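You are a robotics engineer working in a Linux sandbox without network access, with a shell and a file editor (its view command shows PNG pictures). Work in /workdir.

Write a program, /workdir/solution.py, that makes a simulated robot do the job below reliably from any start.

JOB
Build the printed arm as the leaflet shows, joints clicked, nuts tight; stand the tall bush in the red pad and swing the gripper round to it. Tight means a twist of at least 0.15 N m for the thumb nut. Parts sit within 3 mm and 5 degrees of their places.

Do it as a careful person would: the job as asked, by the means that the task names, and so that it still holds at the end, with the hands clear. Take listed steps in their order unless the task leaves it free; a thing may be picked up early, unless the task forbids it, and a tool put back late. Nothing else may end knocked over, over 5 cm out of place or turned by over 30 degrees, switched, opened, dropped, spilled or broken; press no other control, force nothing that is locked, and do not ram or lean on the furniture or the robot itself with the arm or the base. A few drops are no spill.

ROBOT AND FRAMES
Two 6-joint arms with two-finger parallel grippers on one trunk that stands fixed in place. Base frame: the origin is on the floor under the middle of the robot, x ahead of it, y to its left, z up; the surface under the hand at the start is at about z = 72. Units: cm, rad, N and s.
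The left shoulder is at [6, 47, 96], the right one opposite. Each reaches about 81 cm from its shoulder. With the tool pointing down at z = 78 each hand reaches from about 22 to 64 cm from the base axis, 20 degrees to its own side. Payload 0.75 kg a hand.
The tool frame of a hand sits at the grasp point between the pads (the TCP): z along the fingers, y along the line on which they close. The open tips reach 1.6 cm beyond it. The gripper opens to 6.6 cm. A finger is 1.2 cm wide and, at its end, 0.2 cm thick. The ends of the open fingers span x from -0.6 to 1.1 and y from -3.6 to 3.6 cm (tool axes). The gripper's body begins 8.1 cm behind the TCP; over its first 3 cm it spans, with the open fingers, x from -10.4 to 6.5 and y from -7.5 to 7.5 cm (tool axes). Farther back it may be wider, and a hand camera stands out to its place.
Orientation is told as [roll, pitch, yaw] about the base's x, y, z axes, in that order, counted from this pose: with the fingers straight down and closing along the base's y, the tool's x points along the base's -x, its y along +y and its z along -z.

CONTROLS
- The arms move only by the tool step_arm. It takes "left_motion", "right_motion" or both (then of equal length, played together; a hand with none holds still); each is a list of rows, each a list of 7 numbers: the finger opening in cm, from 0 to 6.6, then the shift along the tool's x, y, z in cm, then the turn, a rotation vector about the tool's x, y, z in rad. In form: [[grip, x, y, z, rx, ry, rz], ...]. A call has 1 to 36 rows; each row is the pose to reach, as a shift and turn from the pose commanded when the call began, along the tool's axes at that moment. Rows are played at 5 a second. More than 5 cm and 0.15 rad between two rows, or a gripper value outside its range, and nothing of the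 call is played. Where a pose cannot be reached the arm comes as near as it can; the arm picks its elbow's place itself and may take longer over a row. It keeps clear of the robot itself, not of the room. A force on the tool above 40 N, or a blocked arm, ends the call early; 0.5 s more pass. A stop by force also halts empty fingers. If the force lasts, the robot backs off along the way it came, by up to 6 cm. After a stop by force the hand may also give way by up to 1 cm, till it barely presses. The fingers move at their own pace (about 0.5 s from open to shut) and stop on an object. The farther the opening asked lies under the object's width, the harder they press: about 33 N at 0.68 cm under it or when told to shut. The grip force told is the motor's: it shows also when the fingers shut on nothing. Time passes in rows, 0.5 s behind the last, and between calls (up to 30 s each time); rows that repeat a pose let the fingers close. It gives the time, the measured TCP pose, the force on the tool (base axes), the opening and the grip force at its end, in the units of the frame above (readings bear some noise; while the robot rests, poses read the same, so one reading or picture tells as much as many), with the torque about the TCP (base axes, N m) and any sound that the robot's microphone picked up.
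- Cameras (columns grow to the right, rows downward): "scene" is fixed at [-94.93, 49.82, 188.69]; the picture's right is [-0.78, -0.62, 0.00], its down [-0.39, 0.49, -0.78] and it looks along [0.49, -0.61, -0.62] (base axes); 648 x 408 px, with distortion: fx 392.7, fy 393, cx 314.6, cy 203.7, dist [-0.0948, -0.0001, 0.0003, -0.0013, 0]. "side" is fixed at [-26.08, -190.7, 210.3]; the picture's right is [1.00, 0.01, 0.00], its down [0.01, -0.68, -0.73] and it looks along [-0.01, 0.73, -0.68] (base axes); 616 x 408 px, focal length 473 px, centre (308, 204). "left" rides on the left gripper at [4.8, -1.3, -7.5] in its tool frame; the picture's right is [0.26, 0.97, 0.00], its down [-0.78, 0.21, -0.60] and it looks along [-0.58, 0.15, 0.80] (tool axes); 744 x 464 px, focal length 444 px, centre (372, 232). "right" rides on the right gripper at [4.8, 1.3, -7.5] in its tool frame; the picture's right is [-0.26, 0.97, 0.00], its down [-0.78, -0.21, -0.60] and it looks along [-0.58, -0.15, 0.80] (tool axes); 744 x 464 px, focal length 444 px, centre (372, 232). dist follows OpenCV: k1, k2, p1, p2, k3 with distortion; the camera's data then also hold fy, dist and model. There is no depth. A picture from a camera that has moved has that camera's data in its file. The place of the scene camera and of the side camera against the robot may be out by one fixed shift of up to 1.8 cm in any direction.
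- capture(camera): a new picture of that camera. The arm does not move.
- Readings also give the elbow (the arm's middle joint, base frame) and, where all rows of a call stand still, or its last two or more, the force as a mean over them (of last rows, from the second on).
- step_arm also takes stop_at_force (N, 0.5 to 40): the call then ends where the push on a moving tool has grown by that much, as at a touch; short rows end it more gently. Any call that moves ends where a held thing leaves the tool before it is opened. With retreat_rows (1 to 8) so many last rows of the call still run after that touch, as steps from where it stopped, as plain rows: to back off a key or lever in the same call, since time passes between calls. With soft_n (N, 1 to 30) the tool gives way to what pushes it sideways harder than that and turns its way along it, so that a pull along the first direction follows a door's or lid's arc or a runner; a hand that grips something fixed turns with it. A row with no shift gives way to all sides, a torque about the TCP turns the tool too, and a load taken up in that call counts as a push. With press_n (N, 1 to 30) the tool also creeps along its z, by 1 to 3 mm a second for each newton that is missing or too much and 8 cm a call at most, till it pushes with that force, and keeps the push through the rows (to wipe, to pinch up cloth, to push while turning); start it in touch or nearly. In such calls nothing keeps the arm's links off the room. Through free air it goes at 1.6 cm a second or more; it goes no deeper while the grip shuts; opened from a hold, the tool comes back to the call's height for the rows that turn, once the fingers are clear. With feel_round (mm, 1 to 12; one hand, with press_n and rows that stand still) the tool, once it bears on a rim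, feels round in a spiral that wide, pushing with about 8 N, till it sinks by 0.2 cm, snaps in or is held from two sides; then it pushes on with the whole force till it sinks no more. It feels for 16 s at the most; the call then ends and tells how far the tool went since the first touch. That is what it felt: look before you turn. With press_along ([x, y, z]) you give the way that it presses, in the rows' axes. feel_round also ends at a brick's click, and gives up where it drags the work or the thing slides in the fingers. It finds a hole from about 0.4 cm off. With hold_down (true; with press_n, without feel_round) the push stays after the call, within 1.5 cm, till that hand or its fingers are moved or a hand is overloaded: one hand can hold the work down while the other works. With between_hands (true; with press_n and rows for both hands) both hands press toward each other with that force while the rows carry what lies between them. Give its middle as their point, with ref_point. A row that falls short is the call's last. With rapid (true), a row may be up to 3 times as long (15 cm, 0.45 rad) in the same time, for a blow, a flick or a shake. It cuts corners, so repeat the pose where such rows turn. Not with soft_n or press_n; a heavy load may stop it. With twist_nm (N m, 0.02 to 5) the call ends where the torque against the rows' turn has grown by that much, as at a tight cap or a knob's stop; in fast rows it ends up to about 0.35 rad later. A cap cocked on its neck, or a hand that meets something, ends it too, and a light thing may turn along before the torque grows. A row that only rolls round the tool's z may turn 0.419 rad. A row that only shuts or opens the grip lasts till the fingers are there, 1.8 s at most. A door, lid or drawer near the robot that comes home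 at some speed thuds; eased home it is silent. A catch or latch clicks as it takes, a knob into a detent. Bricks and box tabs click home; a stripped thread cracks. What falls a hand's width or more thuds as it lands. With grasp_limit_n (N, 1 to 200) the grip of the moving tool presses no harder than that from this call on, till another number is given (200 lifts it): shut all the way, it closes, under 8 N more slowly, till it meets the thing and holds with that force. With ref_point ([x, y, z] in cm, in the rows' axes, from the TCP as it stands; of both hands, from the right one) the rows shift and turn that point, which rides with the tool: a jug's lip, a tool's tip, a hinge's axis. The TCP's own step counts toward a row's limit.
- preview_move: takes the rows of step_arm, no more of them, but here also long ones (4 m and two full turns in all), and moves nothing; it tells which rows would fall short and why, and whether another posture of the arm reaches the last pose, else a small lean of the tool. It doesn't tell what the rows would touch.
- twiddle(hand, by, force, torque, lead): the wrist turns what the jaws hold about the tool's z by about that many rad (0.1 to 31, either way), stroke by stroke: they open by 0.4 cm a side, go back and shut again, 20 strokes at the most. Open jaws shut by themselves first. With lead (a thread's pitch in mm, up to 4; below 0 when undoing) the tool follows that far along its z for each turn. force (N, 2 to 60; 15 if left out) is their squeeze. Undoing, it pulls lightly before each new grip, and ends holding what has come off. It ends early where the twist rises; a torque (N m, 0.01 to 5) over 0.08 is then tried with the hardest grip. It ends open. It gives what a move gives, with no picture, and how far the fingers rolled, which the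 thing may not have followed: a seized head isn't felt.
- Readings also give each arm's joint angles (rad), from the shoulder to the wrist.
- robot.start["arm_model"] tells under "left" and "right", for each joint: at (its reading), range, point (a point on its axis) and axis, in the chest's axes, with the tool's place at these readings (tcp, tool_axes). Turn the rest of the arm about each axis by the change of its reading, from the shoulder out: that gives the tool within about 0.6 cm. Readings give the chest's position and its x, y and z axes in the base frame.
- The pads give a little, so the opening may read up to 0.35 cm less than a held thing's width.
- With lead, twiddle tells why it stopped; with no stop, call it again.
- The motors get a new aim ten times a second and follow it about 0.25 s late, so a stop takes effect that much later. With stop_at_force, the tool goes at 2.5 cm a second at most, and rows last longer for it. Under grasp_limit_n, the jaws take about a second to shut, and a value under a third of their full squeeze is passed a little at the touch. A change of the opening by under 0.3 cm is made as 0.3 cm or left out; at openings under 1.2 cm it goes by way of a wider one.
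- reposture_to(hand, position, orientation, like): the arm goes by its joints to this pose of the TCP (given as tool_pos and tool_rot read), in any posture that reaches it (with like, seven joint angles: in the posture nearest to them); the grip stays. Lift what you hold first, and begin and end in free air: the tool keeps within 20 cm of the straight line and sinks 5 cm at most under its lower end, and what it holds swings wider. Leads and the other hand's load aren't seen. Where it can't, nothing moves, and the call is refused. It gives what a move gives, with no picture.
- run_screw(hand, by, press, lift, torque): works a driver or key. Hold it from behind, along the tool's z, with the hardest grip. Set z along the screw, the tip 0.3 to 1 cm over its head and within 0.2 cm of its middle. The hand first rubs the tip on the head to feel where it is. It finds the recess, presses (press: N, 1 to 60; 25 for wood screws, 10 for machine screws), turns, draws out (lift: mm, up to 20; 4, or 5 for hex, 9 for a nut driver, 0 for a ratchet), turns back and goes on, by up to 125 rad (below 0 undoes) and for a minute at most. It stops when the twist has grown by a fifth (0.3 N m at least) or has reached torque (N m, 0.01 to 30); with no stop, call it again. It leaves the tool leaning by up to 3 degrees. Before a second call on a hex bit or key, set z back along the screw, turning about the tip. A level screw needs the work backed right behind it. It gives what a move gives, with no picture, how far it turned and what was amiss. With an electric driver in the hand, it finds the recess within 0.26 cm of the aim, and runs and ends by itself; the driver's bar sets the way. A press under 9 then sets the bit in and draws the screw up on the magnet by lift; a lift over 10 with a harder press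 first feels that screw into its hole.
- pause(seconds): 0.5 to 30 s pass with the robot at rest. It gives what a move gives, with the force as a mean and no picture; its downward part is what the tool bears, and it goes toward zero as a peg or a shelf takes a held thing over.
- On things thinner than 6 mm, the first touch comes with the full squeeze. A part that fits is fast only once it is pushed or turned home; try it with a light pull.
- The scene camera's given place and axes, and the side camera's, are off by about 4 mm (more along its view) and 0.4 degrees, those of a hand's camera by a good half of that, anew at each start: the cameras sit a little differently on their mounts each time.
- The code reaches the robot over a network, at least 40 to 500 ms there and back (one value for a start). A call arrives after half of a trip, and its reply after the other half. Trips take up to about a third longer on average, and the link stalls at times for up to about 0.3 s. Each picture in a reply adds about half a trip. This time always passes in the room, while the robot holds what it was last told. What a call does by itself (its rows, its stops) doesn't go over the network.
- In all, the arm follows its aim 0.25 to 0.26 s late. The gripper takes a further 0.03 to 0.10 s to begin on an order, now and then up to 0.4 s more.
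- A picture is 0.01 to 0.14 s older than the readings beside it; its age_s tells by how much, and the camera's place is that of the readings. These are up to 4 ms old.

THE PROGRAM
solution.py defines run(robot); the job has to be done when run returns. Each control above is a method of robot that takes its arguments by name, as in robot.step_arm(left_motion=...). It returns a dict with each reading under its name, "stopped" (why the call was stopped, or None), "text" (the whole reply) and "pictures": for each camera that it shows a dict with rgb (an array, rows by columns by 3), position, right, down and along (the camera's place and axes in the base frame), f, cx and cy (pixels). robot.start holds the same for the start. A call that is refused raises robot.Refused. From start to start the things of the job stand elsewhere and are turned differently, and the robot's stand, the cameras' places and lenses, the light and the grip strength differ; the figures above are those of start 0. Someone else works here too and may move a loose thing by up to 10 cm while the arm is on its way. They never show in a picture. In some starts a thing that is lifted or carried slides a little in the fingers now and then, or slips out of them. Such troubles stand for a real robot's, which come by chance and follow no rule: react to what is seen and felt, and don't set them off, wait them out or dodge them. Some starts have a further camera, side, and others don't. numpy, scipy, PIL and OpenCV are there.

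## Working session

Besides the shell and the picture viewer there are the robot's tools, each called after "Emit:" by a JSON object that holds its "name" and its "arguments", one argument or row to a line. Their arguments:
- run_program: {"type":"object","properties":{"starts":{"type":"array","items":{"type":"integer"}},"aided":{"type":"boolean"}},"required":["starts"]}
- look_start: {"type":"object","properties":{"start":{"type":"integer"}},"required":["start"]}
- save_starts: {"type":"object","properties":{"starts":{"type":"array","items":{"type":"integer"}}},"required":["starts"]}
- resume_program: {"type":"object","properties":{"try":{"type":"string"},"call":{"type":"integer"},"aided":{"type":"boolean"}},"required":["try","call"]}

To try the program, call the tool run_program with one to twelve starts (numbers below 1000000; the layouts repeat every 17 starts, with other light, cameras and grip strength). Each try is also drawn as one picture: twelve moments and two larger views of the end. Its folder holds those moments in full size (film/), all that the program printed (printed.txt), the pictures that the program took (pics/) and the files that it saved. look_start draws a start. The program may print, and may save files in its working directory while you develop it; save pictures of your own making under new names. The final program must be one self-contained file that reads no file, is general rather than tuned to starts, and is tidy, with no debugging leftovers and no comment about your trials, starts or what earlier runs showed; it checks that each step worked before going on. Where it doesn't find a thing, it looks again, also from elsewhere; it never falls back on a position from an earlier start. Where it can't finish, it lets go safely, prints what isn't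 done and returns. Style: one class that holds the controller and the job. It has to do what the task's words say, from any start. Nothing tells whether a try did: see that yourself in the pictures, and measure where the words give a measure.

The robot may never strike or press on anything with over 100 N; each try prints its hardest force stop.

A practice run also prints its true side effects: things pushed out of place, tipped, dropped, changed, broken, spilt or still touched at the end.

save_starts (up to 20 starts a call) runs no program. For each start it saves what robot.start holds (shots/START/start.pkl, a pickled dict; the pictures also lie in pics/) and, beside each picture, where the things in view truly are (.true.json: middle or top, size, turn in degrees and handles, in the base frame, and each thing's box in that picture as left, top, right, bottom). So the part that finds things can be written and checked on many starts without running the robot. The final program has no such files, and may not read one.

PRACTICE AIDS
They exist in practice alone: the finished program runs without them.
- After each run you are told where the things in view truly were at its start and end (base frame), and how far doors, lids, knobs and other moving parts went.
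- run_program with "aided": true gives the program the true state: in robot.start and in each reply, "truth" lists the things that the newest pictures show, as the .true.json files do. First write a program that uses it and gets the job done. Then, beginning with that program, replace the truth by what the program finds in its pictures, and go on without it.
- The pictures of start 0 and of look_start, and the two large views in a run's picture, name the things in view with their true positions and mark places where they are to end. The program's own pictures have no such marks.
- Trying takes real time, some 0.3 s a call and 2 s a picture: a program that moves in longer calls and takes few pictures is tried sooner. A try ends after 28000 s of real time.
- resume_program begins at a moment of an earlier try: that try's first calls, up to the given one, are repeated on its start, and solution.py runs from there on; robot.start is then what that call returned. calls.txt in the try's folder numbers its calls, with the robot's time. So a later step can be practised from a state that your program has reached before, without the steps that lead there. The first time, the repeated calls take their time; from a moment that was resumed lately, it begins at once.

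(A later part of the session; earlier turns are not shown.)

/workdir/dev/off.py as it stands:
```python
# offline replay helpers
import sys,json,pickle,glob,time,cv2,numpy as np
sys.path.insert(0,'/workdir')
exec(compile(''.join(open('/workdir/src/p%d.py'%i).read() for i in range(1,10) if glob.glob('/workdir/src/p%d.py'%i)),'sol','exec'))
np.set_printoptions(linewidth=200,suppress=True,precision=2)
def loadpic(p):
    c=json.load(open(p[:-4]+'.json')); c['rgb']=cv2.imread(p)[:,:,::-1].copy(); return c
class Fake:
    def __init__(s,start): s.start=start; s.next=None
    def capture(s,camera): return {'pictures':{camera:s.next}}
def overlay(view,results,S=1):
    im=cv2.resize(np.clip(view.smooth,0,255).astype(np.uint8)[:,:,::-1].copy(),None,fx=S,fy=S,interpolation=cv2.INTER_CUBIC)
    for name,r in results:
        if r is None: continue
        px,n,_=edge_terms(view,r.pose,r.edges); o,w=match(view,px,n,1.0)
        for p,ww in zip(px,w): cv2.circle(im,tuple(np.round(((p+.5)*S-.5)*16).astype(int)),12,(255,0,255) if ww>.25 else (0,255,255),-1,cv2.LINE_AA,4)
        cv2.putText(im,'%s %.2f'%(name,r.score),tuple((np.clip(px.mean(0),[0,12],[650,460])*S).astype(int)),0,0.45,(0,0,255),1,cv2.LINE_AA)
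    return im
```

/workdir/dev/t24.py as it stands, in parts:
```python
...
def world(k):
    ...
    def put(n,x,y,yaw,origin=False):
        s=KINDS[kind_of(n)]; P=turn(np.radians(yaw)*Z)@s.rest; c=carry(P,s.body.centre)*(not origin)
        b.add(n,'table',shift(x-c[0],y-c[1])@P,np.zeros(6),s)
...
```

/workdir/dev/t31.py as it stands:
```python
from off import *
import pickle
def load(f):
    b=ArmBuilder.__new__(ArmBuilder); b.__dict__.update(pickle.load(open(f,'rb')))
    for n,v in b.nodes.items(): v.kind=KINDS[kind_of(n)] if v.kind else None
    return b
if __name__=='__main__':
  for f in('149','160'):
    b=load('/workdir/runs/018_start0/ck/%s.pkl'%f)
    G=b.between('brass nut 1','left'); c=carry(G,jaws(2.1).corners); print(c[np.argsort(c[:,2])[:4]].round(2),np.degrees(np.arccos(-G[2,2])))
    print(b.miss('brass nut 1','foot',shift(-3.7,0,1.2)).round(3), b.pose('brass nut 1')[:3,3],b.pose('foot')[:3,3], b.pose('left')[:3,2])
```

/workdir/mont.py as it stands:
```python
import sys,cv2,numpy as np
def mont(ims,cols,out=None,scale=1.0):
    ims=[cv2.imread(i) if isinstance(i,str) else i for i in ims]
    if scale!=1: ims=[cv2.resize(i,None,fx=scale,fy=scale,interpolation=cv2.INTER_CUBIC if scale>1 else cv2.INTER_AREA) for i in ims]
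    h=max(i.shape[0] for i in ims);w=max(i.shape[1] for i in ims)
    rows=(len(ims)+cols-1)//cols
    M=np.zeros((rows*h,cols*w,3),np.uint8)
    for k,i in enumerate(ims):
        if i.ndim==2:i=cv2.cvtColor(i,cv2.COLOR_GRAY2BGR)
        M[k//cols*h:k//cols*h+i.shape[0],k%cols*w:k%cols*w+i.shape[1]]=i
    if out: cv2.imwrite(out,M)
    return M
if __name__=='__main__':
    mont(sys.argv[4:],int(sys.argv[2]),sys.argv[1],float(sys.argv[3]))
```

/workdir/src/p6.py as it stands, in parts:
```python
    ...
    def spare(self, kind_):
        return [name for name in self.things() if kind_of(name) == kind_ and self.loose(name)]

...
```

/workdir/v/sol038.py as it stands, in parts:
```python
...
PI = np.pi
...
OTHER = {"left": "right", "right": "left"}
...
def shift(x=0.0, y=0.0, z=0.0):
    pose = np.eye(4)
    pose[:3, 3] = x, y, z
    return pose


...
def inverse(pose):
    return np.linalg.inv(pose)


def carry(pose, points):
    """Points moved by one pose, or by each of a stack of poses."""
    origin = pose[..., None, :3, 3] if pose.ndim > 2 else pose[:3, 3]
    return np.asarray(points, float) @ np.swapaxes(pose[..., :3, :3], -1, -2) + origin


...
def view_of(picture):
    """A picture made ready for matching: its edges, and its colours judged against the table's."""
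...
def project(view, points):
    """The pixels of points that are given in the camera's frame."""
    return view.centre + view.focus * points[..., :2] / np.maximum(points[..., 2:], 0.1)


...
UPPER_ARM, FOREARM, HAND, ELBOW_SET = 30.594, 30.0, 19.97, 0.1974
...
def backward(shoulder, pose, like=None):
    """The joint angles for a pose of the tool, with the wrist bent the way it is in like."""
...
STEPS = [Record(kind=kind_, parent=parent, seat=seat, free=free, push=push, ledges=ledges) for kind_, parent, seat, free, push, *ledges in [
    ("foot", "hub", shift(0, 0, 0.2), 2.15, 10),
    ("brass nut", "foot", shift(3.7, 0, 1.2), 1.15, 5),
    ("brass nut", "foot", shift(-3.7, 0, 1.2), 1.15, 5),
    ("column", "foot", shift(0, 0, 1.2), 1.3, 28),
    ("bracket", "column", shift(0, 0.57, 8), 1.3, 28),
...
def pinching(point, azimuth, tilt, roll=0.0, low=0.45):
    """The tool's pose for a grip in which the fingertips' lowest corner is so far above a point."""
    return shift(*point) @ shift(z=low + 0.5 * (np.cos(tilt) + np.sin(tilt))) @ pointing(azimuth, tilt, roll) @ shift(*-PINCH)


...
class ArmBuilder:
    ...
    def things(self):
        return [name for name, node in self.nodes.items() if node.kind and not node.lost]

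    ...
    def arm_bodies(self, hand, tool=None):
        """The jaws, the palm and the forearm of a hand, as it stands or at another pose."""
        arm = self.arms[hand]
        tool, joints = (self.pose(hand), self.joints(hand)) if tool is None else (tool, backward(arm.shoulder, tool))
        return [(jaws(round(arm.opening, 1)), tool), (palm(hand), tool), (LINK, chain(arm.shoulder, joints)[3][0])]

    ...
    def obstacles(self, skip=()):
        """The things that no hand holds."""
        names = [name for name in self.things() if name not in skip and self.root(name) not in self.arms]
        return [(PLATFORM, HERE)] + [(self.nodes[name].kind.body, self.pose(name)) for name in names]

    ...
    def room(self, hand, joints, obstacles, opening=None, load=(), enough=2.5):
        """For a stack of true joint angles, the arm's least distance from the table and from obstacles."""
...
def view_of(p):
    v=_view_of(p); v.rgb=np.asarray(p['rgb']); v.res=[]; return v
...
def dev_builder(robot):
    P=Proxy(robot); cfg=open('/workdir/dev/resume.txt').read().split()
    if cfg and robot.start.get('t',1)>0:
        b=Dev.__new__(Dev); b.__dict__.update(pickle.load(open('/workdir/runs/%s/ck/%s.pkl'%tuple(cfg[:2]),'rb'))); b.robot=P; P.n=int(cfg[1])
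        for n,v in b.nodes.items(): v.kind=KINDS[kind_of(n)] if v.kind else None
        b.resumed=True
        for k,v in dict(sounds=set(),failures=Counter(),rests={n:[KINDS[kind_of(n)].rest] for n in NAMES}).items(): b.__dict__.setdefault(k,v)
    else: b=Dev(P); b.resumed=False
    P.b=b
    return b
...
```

```bash
cd /workdir/dev; cat > t49.py <<'E'
from t31 import *
import os
run,ck=sys.argv[1:3]
b=load('/workdir/runs/%s/ck/%s.pkl'%(run,ck))
caps=[int(l.split()[0]) for l in open('/workdir/runs/%s/calls.txt'%run) if 'capture' in l]
k=caps.index(int(ck))
fs=sorted(glob.glob('/workdir/runs/%s/pics/*.png'%run)); fs=[f for f in fs if not os.path.basename(f).startswith('000')]
f=fs[k]; hand=f.split('_')[-1][:-4]; print(f,b.arms[OTHER[hand]].opening)
view=view_of(loadpic(f)); im=cv2.resize(cv2.imread(f),None,fx=2,fy=2,interpolation=cv2.INTER_CUBIC)
im=(255*(im/255.)**0.6).astype(np.uint8)
for body,pose in b.arm_bodies(OTHER[hand])[:2]:
    T=inverse(b.pose(hand+' camera'))@pose
    for piece in body.pieces:
        P=carry(T,piece)
        if P[:,2].min()<1: continue
        px=(project(view,P)*2).astype(np.int32); cv2.polylines(im,[cv2.convexHull(px)],True,(0,255,255),1,cv2.LINE_AA)
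cv2.imwrite('/workdir/v/%s.png'%sys.argv[3],im)
E
grep -h "plan\|CHECKPOINT picked" ../runs/038_start{12,17,21,26}/log.txt | grep -A1 "@" | sed 's/  */ /g' | cut -c1-120 | head -30
```

```text
696 1128 plan motor to bracket 10.9 right w3.4 t35 r0 left w3.4 t10 r0 @[38. -1. 96.]
727 1178 CHECKPOINT picked motor
--
1871 2948 plan finger 2 to table 15.7 right w1.6 t20 r0 left w1.1 t20 r0 @[34. -0. 84.]
1904 3010 CHECKPOINT picked finger 2
--
626 1195 plan motor to bracket 11.3 right w3.4 t35 r0 left w3.4 t10 r0 @[38. -1. 96.]
656 1252 CHECKPOINT picked motor
--
616 966 plan motor to bracket 11.8 right w3.4 t35 r0 left w3.4 t0 r0 @[39. -2. 96.]
647 1013 CHECKPOINT picked motor
--
689 1323 plan motor to bracket 13.0 right w3.4 t28 r0 left w3.4 t0 r0 @[39. -1. 95.]
720 1381 CHECKPOINT picked motor
765 1457 plan clamp to bracket 10.9 right w2.2 t35 r0 left w2.2 t70 r0 @[ 42. 1. 100.]
798 1524 CHECKPOINT picked clamp
```

```bash
cd /workdir/dev; python t49.py 038_start12 1904 b1; python t49.py 038_start26 798 b2; python t49.py 038_start21 647 b3;  python t49.py 038_start12 727 b4; cd ..; python mont.py v/a.png 2 0.6 v/b1.png v/b2.png v/b3.png v/b4.png
```

```text
/workdir/runs/038_start12/pics/619_left.png 2.89
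/workdir/runs/038_start26/pics/1812_right.png 2.05
/workdir/runs/038_start21/pics/1499_right.png 3.38
/workdir/runs/038_start12/pics/1725_right.png 3.4
```

View /workdir/v/a.png

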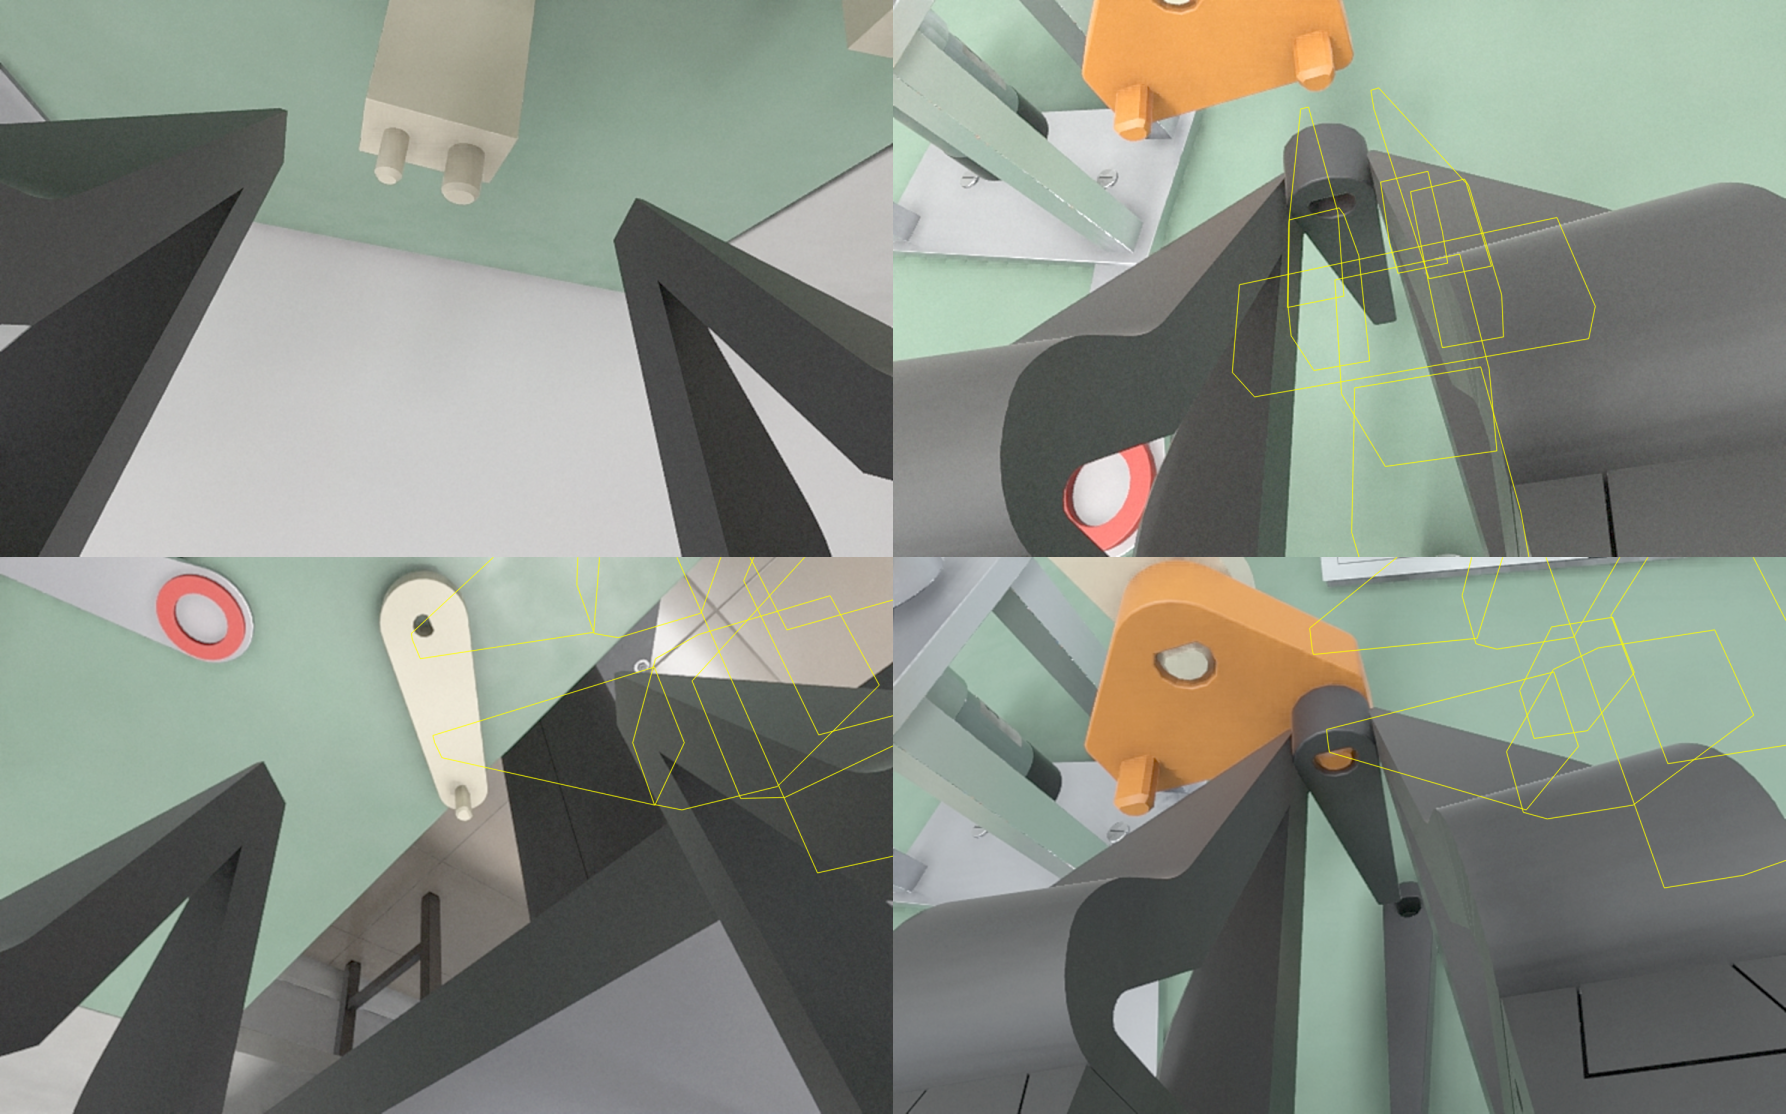

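```bash
cd /workdir/dev; sed -i "s|^f=fs\[k\];|f=glob.glob('/workdir/runs/%s/pics/%03d_*.png'%(run,int(ck)))[0];|" t49.py; python t49.py 038_start12 1904 b1; python t49.py 038_start26 798 b2; python t49.py 038_start21 647 b3;  python t49.py 038_start12 727 b4; cd ..; python mont.py v/a.png 2 0.6 v/b1.png v/b2.png v/b3.png v/b4.png
```

```text
Traceback (most recent call last):
  File "/workdir/dev/t49.py", line 8, in <module>
    f=glob.glob('/workdir/runs/%s/pics/%03d_*.png'%(run,int(ck)))[0]; hand=f.split('_')[-1][:-4]; print(f,b.arms[OTHER[hand]].opening)
      ~~~~~~~~~~~~~~~~~~~~~~~~~~~~~~~~~~~~~~~~~~~~~~~~~~~~~~~~~~~^^^
IndexError: list index out of range
Traceback (most recent call last):
  File "/workdir/dev/t49.py", line 8, in <module>
    f=glob.glob('/workdir/runs/%s/pics/%03d_*.png'%(run,int(ck)))[0]; hand=f.split('_')[-1][:-4]; print(f,b.arms[OTHER[hand]].opening)
      ~~~~~~~~~~~~~~~~~~~~~~~~~~~~~~~~~~~~~~~~~~~~~~~~~~~~~~~~~~~^^^
IndexError: list index out of range
Traceback (most recent call last):
  File "/workdir/dev/t49.py", line 8, in <module>
    f=glob.glob('/workdir/runs/%s/pics/%03d_*.png'%(run,int(ck)))[0]; hand=f.split('_')[-1][:-4]; print(f,b.arms[OTHER[hand]].opening)
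      ~~~~~~~~~~~~~~~~~~~~~~~~~~~~~~~~~~~~~~~~~~~~~~~~~~~~~~~~~~~^^^
IndexError: list index out of range
Traceback (most recent call last):
  File "/workdir/dev/t49.py", line 8, in <module>
    f=glob.glob('/workdir/runs/%s/pics/%03d_*.png'%(run,int(ck)))[0]; hand=f.split('_')[-1][:-4]; print(f,b.arms[OTHER[hand]].opening)
      ~~~~~~~~~~~~~~~~~~~~~~~~~~~~~~~~~~~~~~~~~~~~~~~~~~~~~~~~~~~^^^
IndexError: list index out of range
```

View /workdir/v/a.png

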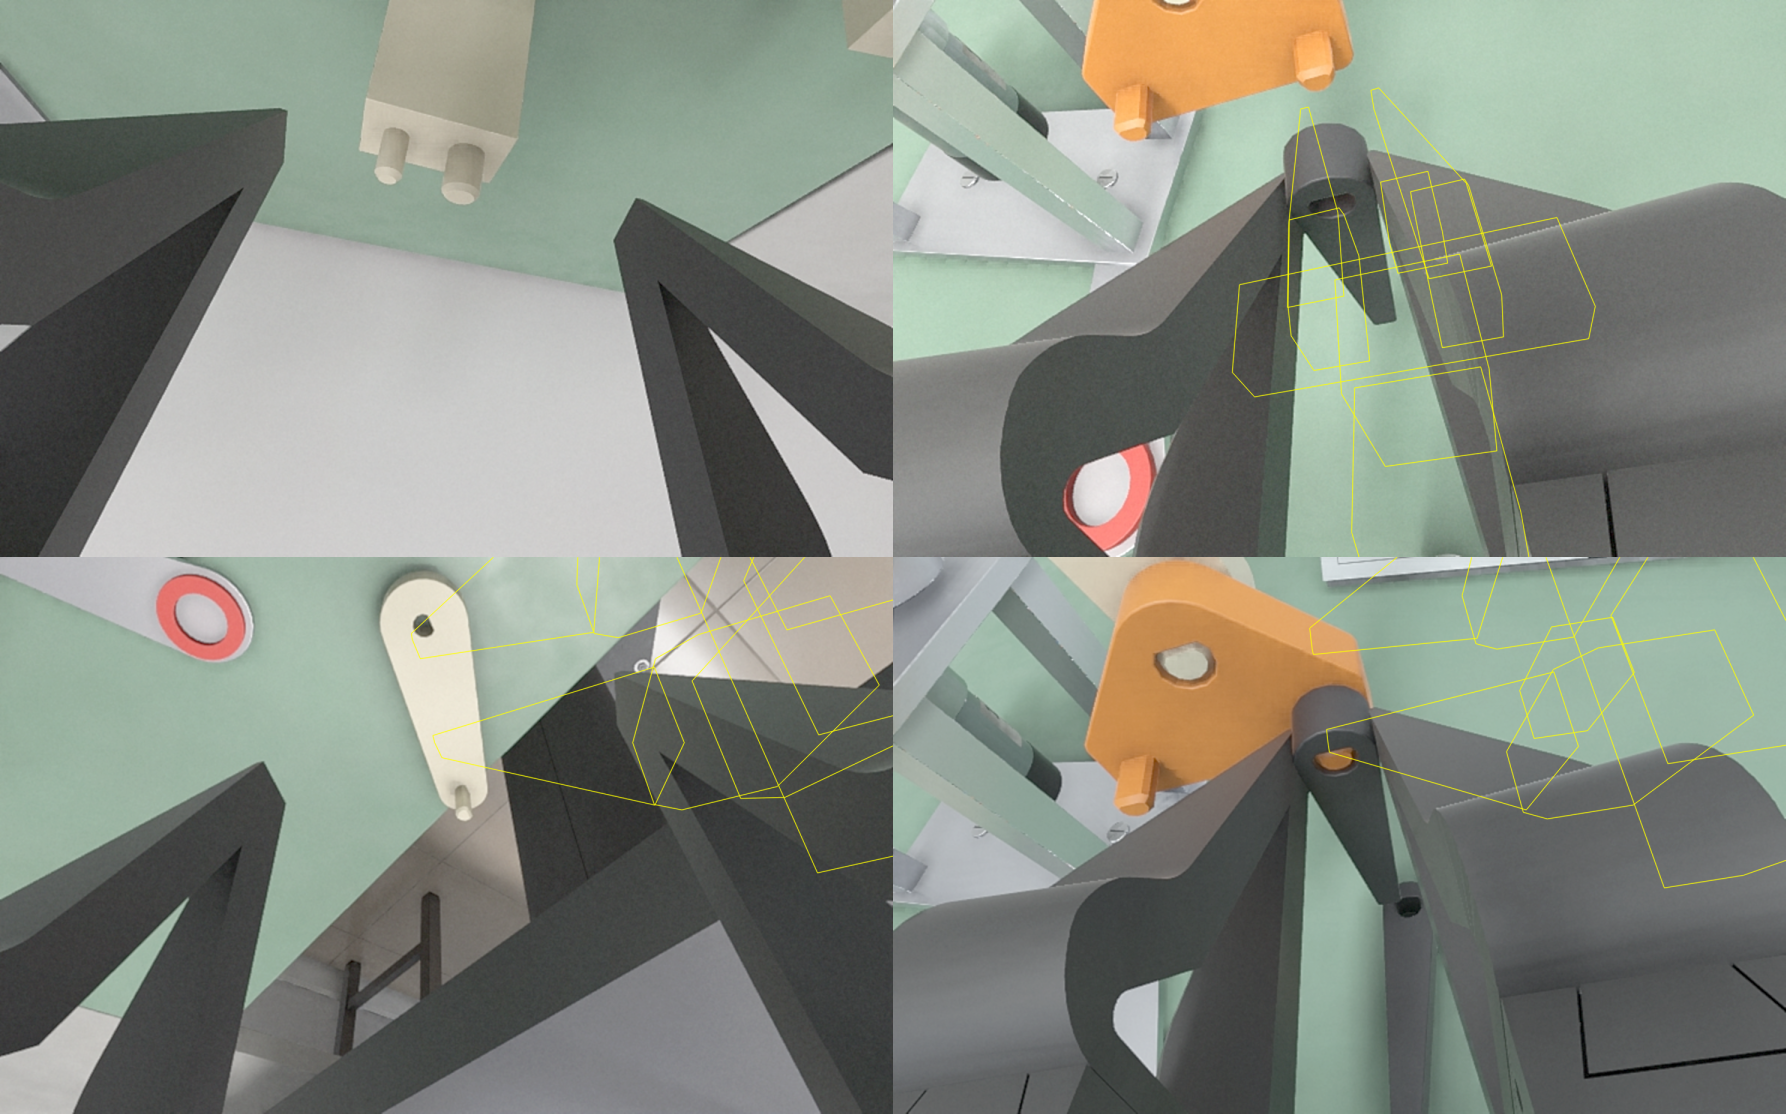

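```bash
cd /workdir; ls runs/038_start26/pics/*.png | xargs -n1 basename | sort -n | awk -F_ '$1>780 && $1<805' | tr '\n' ' '; grep capture runs/038_start26/calls.txt | awk '$1>780 && $1<805 {printf "%s ", $1}'; echo;  ls runs/038_start26/pics/*.png | xargs -n1 basename | sort -n | head -12 | tr '\n' ' '
```

```text
781_right.png 784_left.png 786_right.png 791_left.png 792_right.png 793_left.png 794_right.png 796_left.png 797_right.png 803_left.png 804_right.png 782 785 787 797 798 802 804 
000_left.png 000_right.png 000_scene.png 000_side.png 003_right.png 007_right.png 010_right.png 013_right.png 016_right.png 018_right.png 022_left.png 025_left.png 
```

```bash
cd /workdir/dev; sed -i "s|^f=glob.glob('/workdir/runs/%s/pics/%03d_\*.png'%(run,int(ck)))\[0\];|f=sorted(fs,key=lambda f:int(os.path.basename(f).split('_')[0]))[k];|" t49.py; rm ../v/a.png; python t49.py 038_start12 1904 b1 && python t49.py 038_start26 798 b2 && python t49.py 038_start21 647 b3 &&  python t49.py 038_start12 727 b4 && cd .. && python mont.py v/a.png 2 0.5 v/b1.png v/b2.png v/b3.png v/b4.png
```

```text
/workdir/runs/038_start12/pics/1980_right.png 1.18
/workdir/runs/038_start26/pics/861_right.png 2.05
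/workdir/runs/038_start21/pics/704_right.png 3.38
/workdir/runs/038_start12/pics/785_right.png 3.4
```

View /workdir/v/a.png

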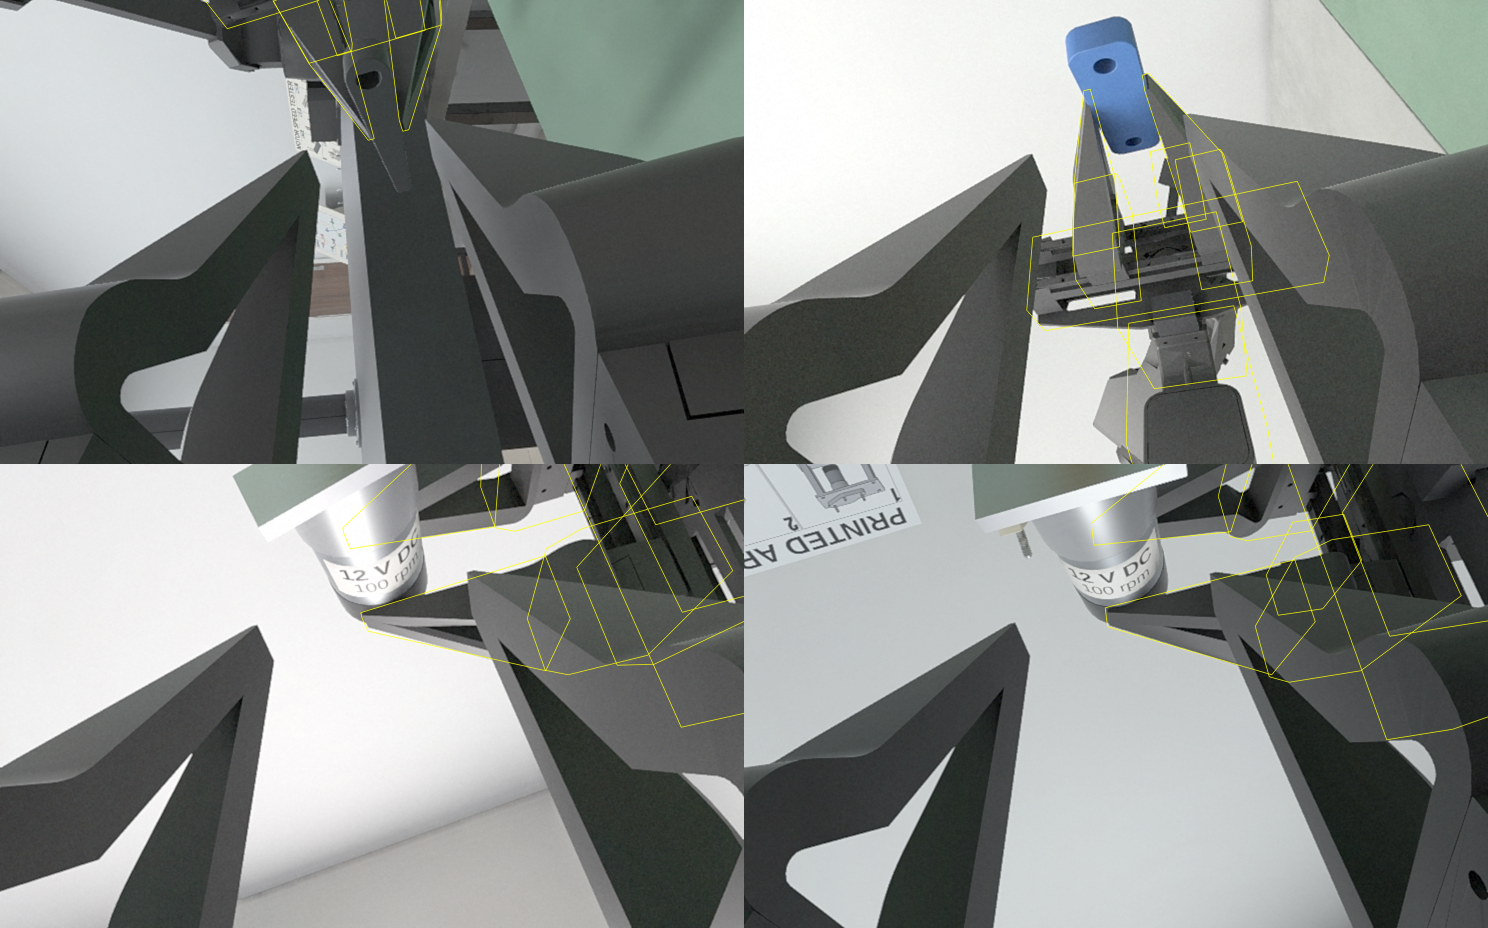

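```bash
cd /workdir/dev; cat > t47.py <<'E'
from t24 import *
b=world(16)
if len(sys.argv)>1:
    for s in STEPS[:3]: b.put(b.spare(s.kind)[0],s.parent,s.seat,np.zeros(6))
P=b.pose('column')
print([(n,b.pose(n)[:2,3].round()) for n in b.things() if b.pose(n)[0,3]>50])
obs=b.obstacles(['column'])
for h,azs in(('right',range(30,64,3)),('left',range(-63,-29,3))):
  sh=b.arms[h].shoulder
  for pt,w in (((1,0,8.3),.7),((-.9,0,8.3),1.)):
    print(h,pt,list(azs))
    for tilt in (44,47,50,53,56,60,65,70):
      row=''
      for az in azs:
        best=None
        for roll in (0,PI):
            T=pinching(carry(P,pt),np.radians(az),np.radians(tilt),roll,0); q=backward(sh,T); span=norm(carry(T,-HAND*Z)-sh)
            if span>60.5: continue
            r=min(b.room(h,backward(sh,T@shift(z=-d))[None],obs,w+1.4)[0] for d in(0,1.3))
            if best is None or r>best[0]: best=(r,q[2],q[4])
        row+='          .' if best is None else ' %4.1f %2.0f %2.0f'%(best[0],best[1]*100%100 if best[1]<1 else 99,best[2]*10)
      if row.strip(' .'): print(tilt,row)
E
python t47.py 1 | head -24; python t47.py | head -12
```

```text
[('stand', array([52., -4.])), ('hub', array([52., -4.])), ('leaflet', array([ 67., -27.])), ('foot', array([52., -4.])), ('column', array([67., -2.])), ('bracket', array([70., 11.])), ('brass nut 1', array([53., -8.])), ('brass nut 2', array([52., -1.])), ('upper arm', array([ 58., -26.])), ('body', array([ 55., -16.]))]
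right (1, 0, 8.3) [30, 33, 36, 39, 42, 45, 48, 51, 54, 57, 60, 63]
44  -2.5 45  7 -1.8 47  7 -1.3 47  7 -1.2 47  7 -0.8 45  7 -0.5 41  7 -0.0 35  8          .          .          .          .          .
47  -1.4 52  6 -1.2 53  6 -0.9 54  6 -0.5 53  6 -0.4 52  6 -0.1 49  6  0.1 44  7  0.1 37  7 -0.4 42  7          .          .          .
50  -1.4 64  5 -1.3 66  5 -0.9 66  4 -0.7 66  5 -0.6 64  5 -0.5 62  5 -0.3 59  5 -0.3 55  6 -0.3 49  6 -0.3 39  7 -0.7 38  7          .
53  -1.3 73  4 -1.3 75  3 -1.3 75  3 -1.1 75  3 -1.0 73  4 -0.8 72  4 -0.6 69  4 -0.6 65  5 -0.7 60  5 -0.7 54  6 -0.6 45  7 -0.6 40  7
56  -1.3 81  3 -1.6 82  2 -1.3 82  2 -1.4 82  2 -1.0 81  3 -1.1 79  3 -0.9 76  4 -1.0 73  4 -1.1 69  5 -0.9 63  5 -0.9 56  6 -0.6 46  7
60  -1.9 88  2 -1.7 89  1 -1.3 89  1 -1.4 89  1 -1.4 88  2 -1.4 86  2 -1.5 84  3 -1.5 81  3 -1.4 77  4 -1.4 72  5 -1.1 66  5 -0.6 58  6
65  -2.7 95  1 -2.2 96  1 -1.8 96  1 -1.8 96  1 -1.8 95  1 -1.8 93  2 -1.8 91  3 -1.8 88  3 -1.7 84  4 -1.7 80  4 -1.1 74  5 -0.6 67  6
70  -3.0 99  2 -2.4 99  2 -1.8 99  2 -1.8 99  2 -1.8 99  2 -1.8 98  3 -1.8 96  3 -1.8 94  4 -1.8 89  4 -1.7 86  5 -1.2 79  5 -1.1 72  6
right (-0.9, 0, 8.3) [30, 33, 36, 39, 42, 45, 48, 51, 54, 57, 60, 63]
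50           . -2.5 35  6 -2.1 37  6 -2.1 36  6 -1.8 32  6          .          .          .          .          .          .          .
53  -0.9 41  5 -0.9 44  5 -0.7 45  5 -0.5 44  5 -0.5 42  5 -0.3 37  6 -1.2 43  5 -0.4 34  6          .          .          .          .
56  -1.2 55  4 -1.1 57  4 -0.9 58  4 -0.7 57  4 -0.7 56  4 -0.4 53  4 -0.3 49  5 -0.3 42  5 -0.7 42  6          .          .          .
60  -1.2 67  3 -1.2 68  2 -1.2 69  2 -0.9 68  2 -0.8 67  2 -0.8 65  3 -0.9 62  3 -0.8 57  4 -0.8 51  5 -0.7 40  6 -0.9 32  6          .
65  -2.5 76  1 -2.3 77  1 -1.8 78  0 -1.4 78  1 -1.3 76  1 -1.2 75  2 -1.2 72  3 -1.2 68  3 -1.2 63  4 -1.1 55  5 -0.9 45  6 -0.7 32  6
70  -3.4 82  2 -2.8 83  1 -2.2 84  1 -1.5 83  1 -1.5 82  2 -1.5 81  2 -1.4 78  3 -1.4 74  3 -1.2 69  4 -1.2 63  4 -0.9 55  5 -0.8 41  6
left (1, 0, 8.3) [-63, -60, -57, -54, -51, -48, -45, -42, -39, -36, -33, -30]
60           .          .          .          .          .          . -1.0 34  4 -1.4 38  4 -1.8 38  4 -1.9 37  4 -2.4 32  4          .
65           .          .          . -1.0 33  4 -0.6 36  4 -0.6 44  3 -1.0 48  2 -1.4 50  2 -1.5 50  2 -1.8 49  2 -1.8 47  2 -1.8 42  3
70           .          . -1.4 35  4 -1.2 43  3 -1.1 51  3 -1.2 55  2 -1.2 58  1 -1.5 60  1 -1.7 60  0 -1.8 60  1 -1.8 57  1 -1.8 54  2
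left (-0.9, 0, 8.3) [-63, -60, -57, -54, -51, -48, -45, -42, -39, -36, -33, -30]
60           .          .          .          .          .          . -0.4 34  4 -0.5 39  4 -0.7 40  3 -1.1 40  3 -1.4 37  4          .
65           .          .          .          . -0.6 34  4 -0.6 43  3 -0.6 48  2 -0.6 50  2 -0.6 52  2 -0.9 51  2 -1.0 49  2 -1.2 46  3
[('stand', array([52., -4.])), ('hub', array([52., -4.])), ('leaflet', array([ 67., -27.])), ('foot', array([56., 15.])), ('column', array([67., -2.])), ('bracket', array([70., 11.])), ('upper arm', array([ 58., -26.])), ('body', array([ 55., -16.]))]
right (1, 0, 8.3) [30, 33, 36, 39, 42, 45, 48, 51, 54, 57, 60, 63]
44  -2.0 45  7 -1.5 47  7 -1.3 47  7 -1.2 47  7 -0.8 45  7 -0.5 41  7 -0.0 35  8          .          .          .          .          .
47  -1.0 52  6 -0.7 53  6 -0.7 54  6 -0.5 53  6 -0.4 52  6 -0.1 49  6  0.2 44  7  0.3 49  7  0.4 42  7          .          .          .
50  -1.1 64  5 -1.2 66  5 -0.9 66  4 -0.7 66  5 -0.6 64  5 -0.5 62  5 -0.3 65  5  0.1 55  6  0.4 49  6  0.6 39  7  0.4 38  7          .
53  -1.2 73  4 -1.3 75  3 -1.3 75  3 -1.1 75  3 -1.0 73  4 -0.8 76  4 -0.3 74  4  0.0 65  5  0.0 60  5  0.0 54  6  0.5 45  7  0.4 40  7
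56  -1.3 81  3 -1.6 82  2 -1.3 82  2 -1.4 82  2 -1.0 81  3 -0.6 83  3 -0.5 76  4 -0.2 73  4 -0.5 69  5 -0.1 63  5  0.2 56  6  0.5 46  7
60  -1.6 88  2 -1.6 89  1 -1.3 89  1 -1.4 89  1 -1.0 88  2 -1.0 86  2 -0.5 84  3 -0.7 81  3 -0.7 77  4 -0.3 72  5 -0.0 66  5  0.0 58  6
65  -1.9 95  1 -1.5 96  1 -1.3 96  1 -1.4 96  1 -1.3 95  1 -1.1 93  2 -1.1 91  3 -1.0 88  3 -0.9 84  4 -0.8 80  4 -0.6 74  5 -0.6 67  6
70  -1.9 99  2 -1.8 99  2 -1.7 99  2 -1.8 99  2 -1.8 99  2 -1.7 98  3 -1.8 96  3 -1.7 94  4 -1.4 89  4 -1.1 84  5 -1.2 79  5 -1.1 72  6
right (-0.9, 0, 8.3) [30, 33, 36, 39, 42, 45, 48, 51, 54, 57, 60, 63]
50           . -2.1 35  6 -2.1 37  6 -2.1 36  6 -1.8 32  6          .          .          .          .          .          .          .
```

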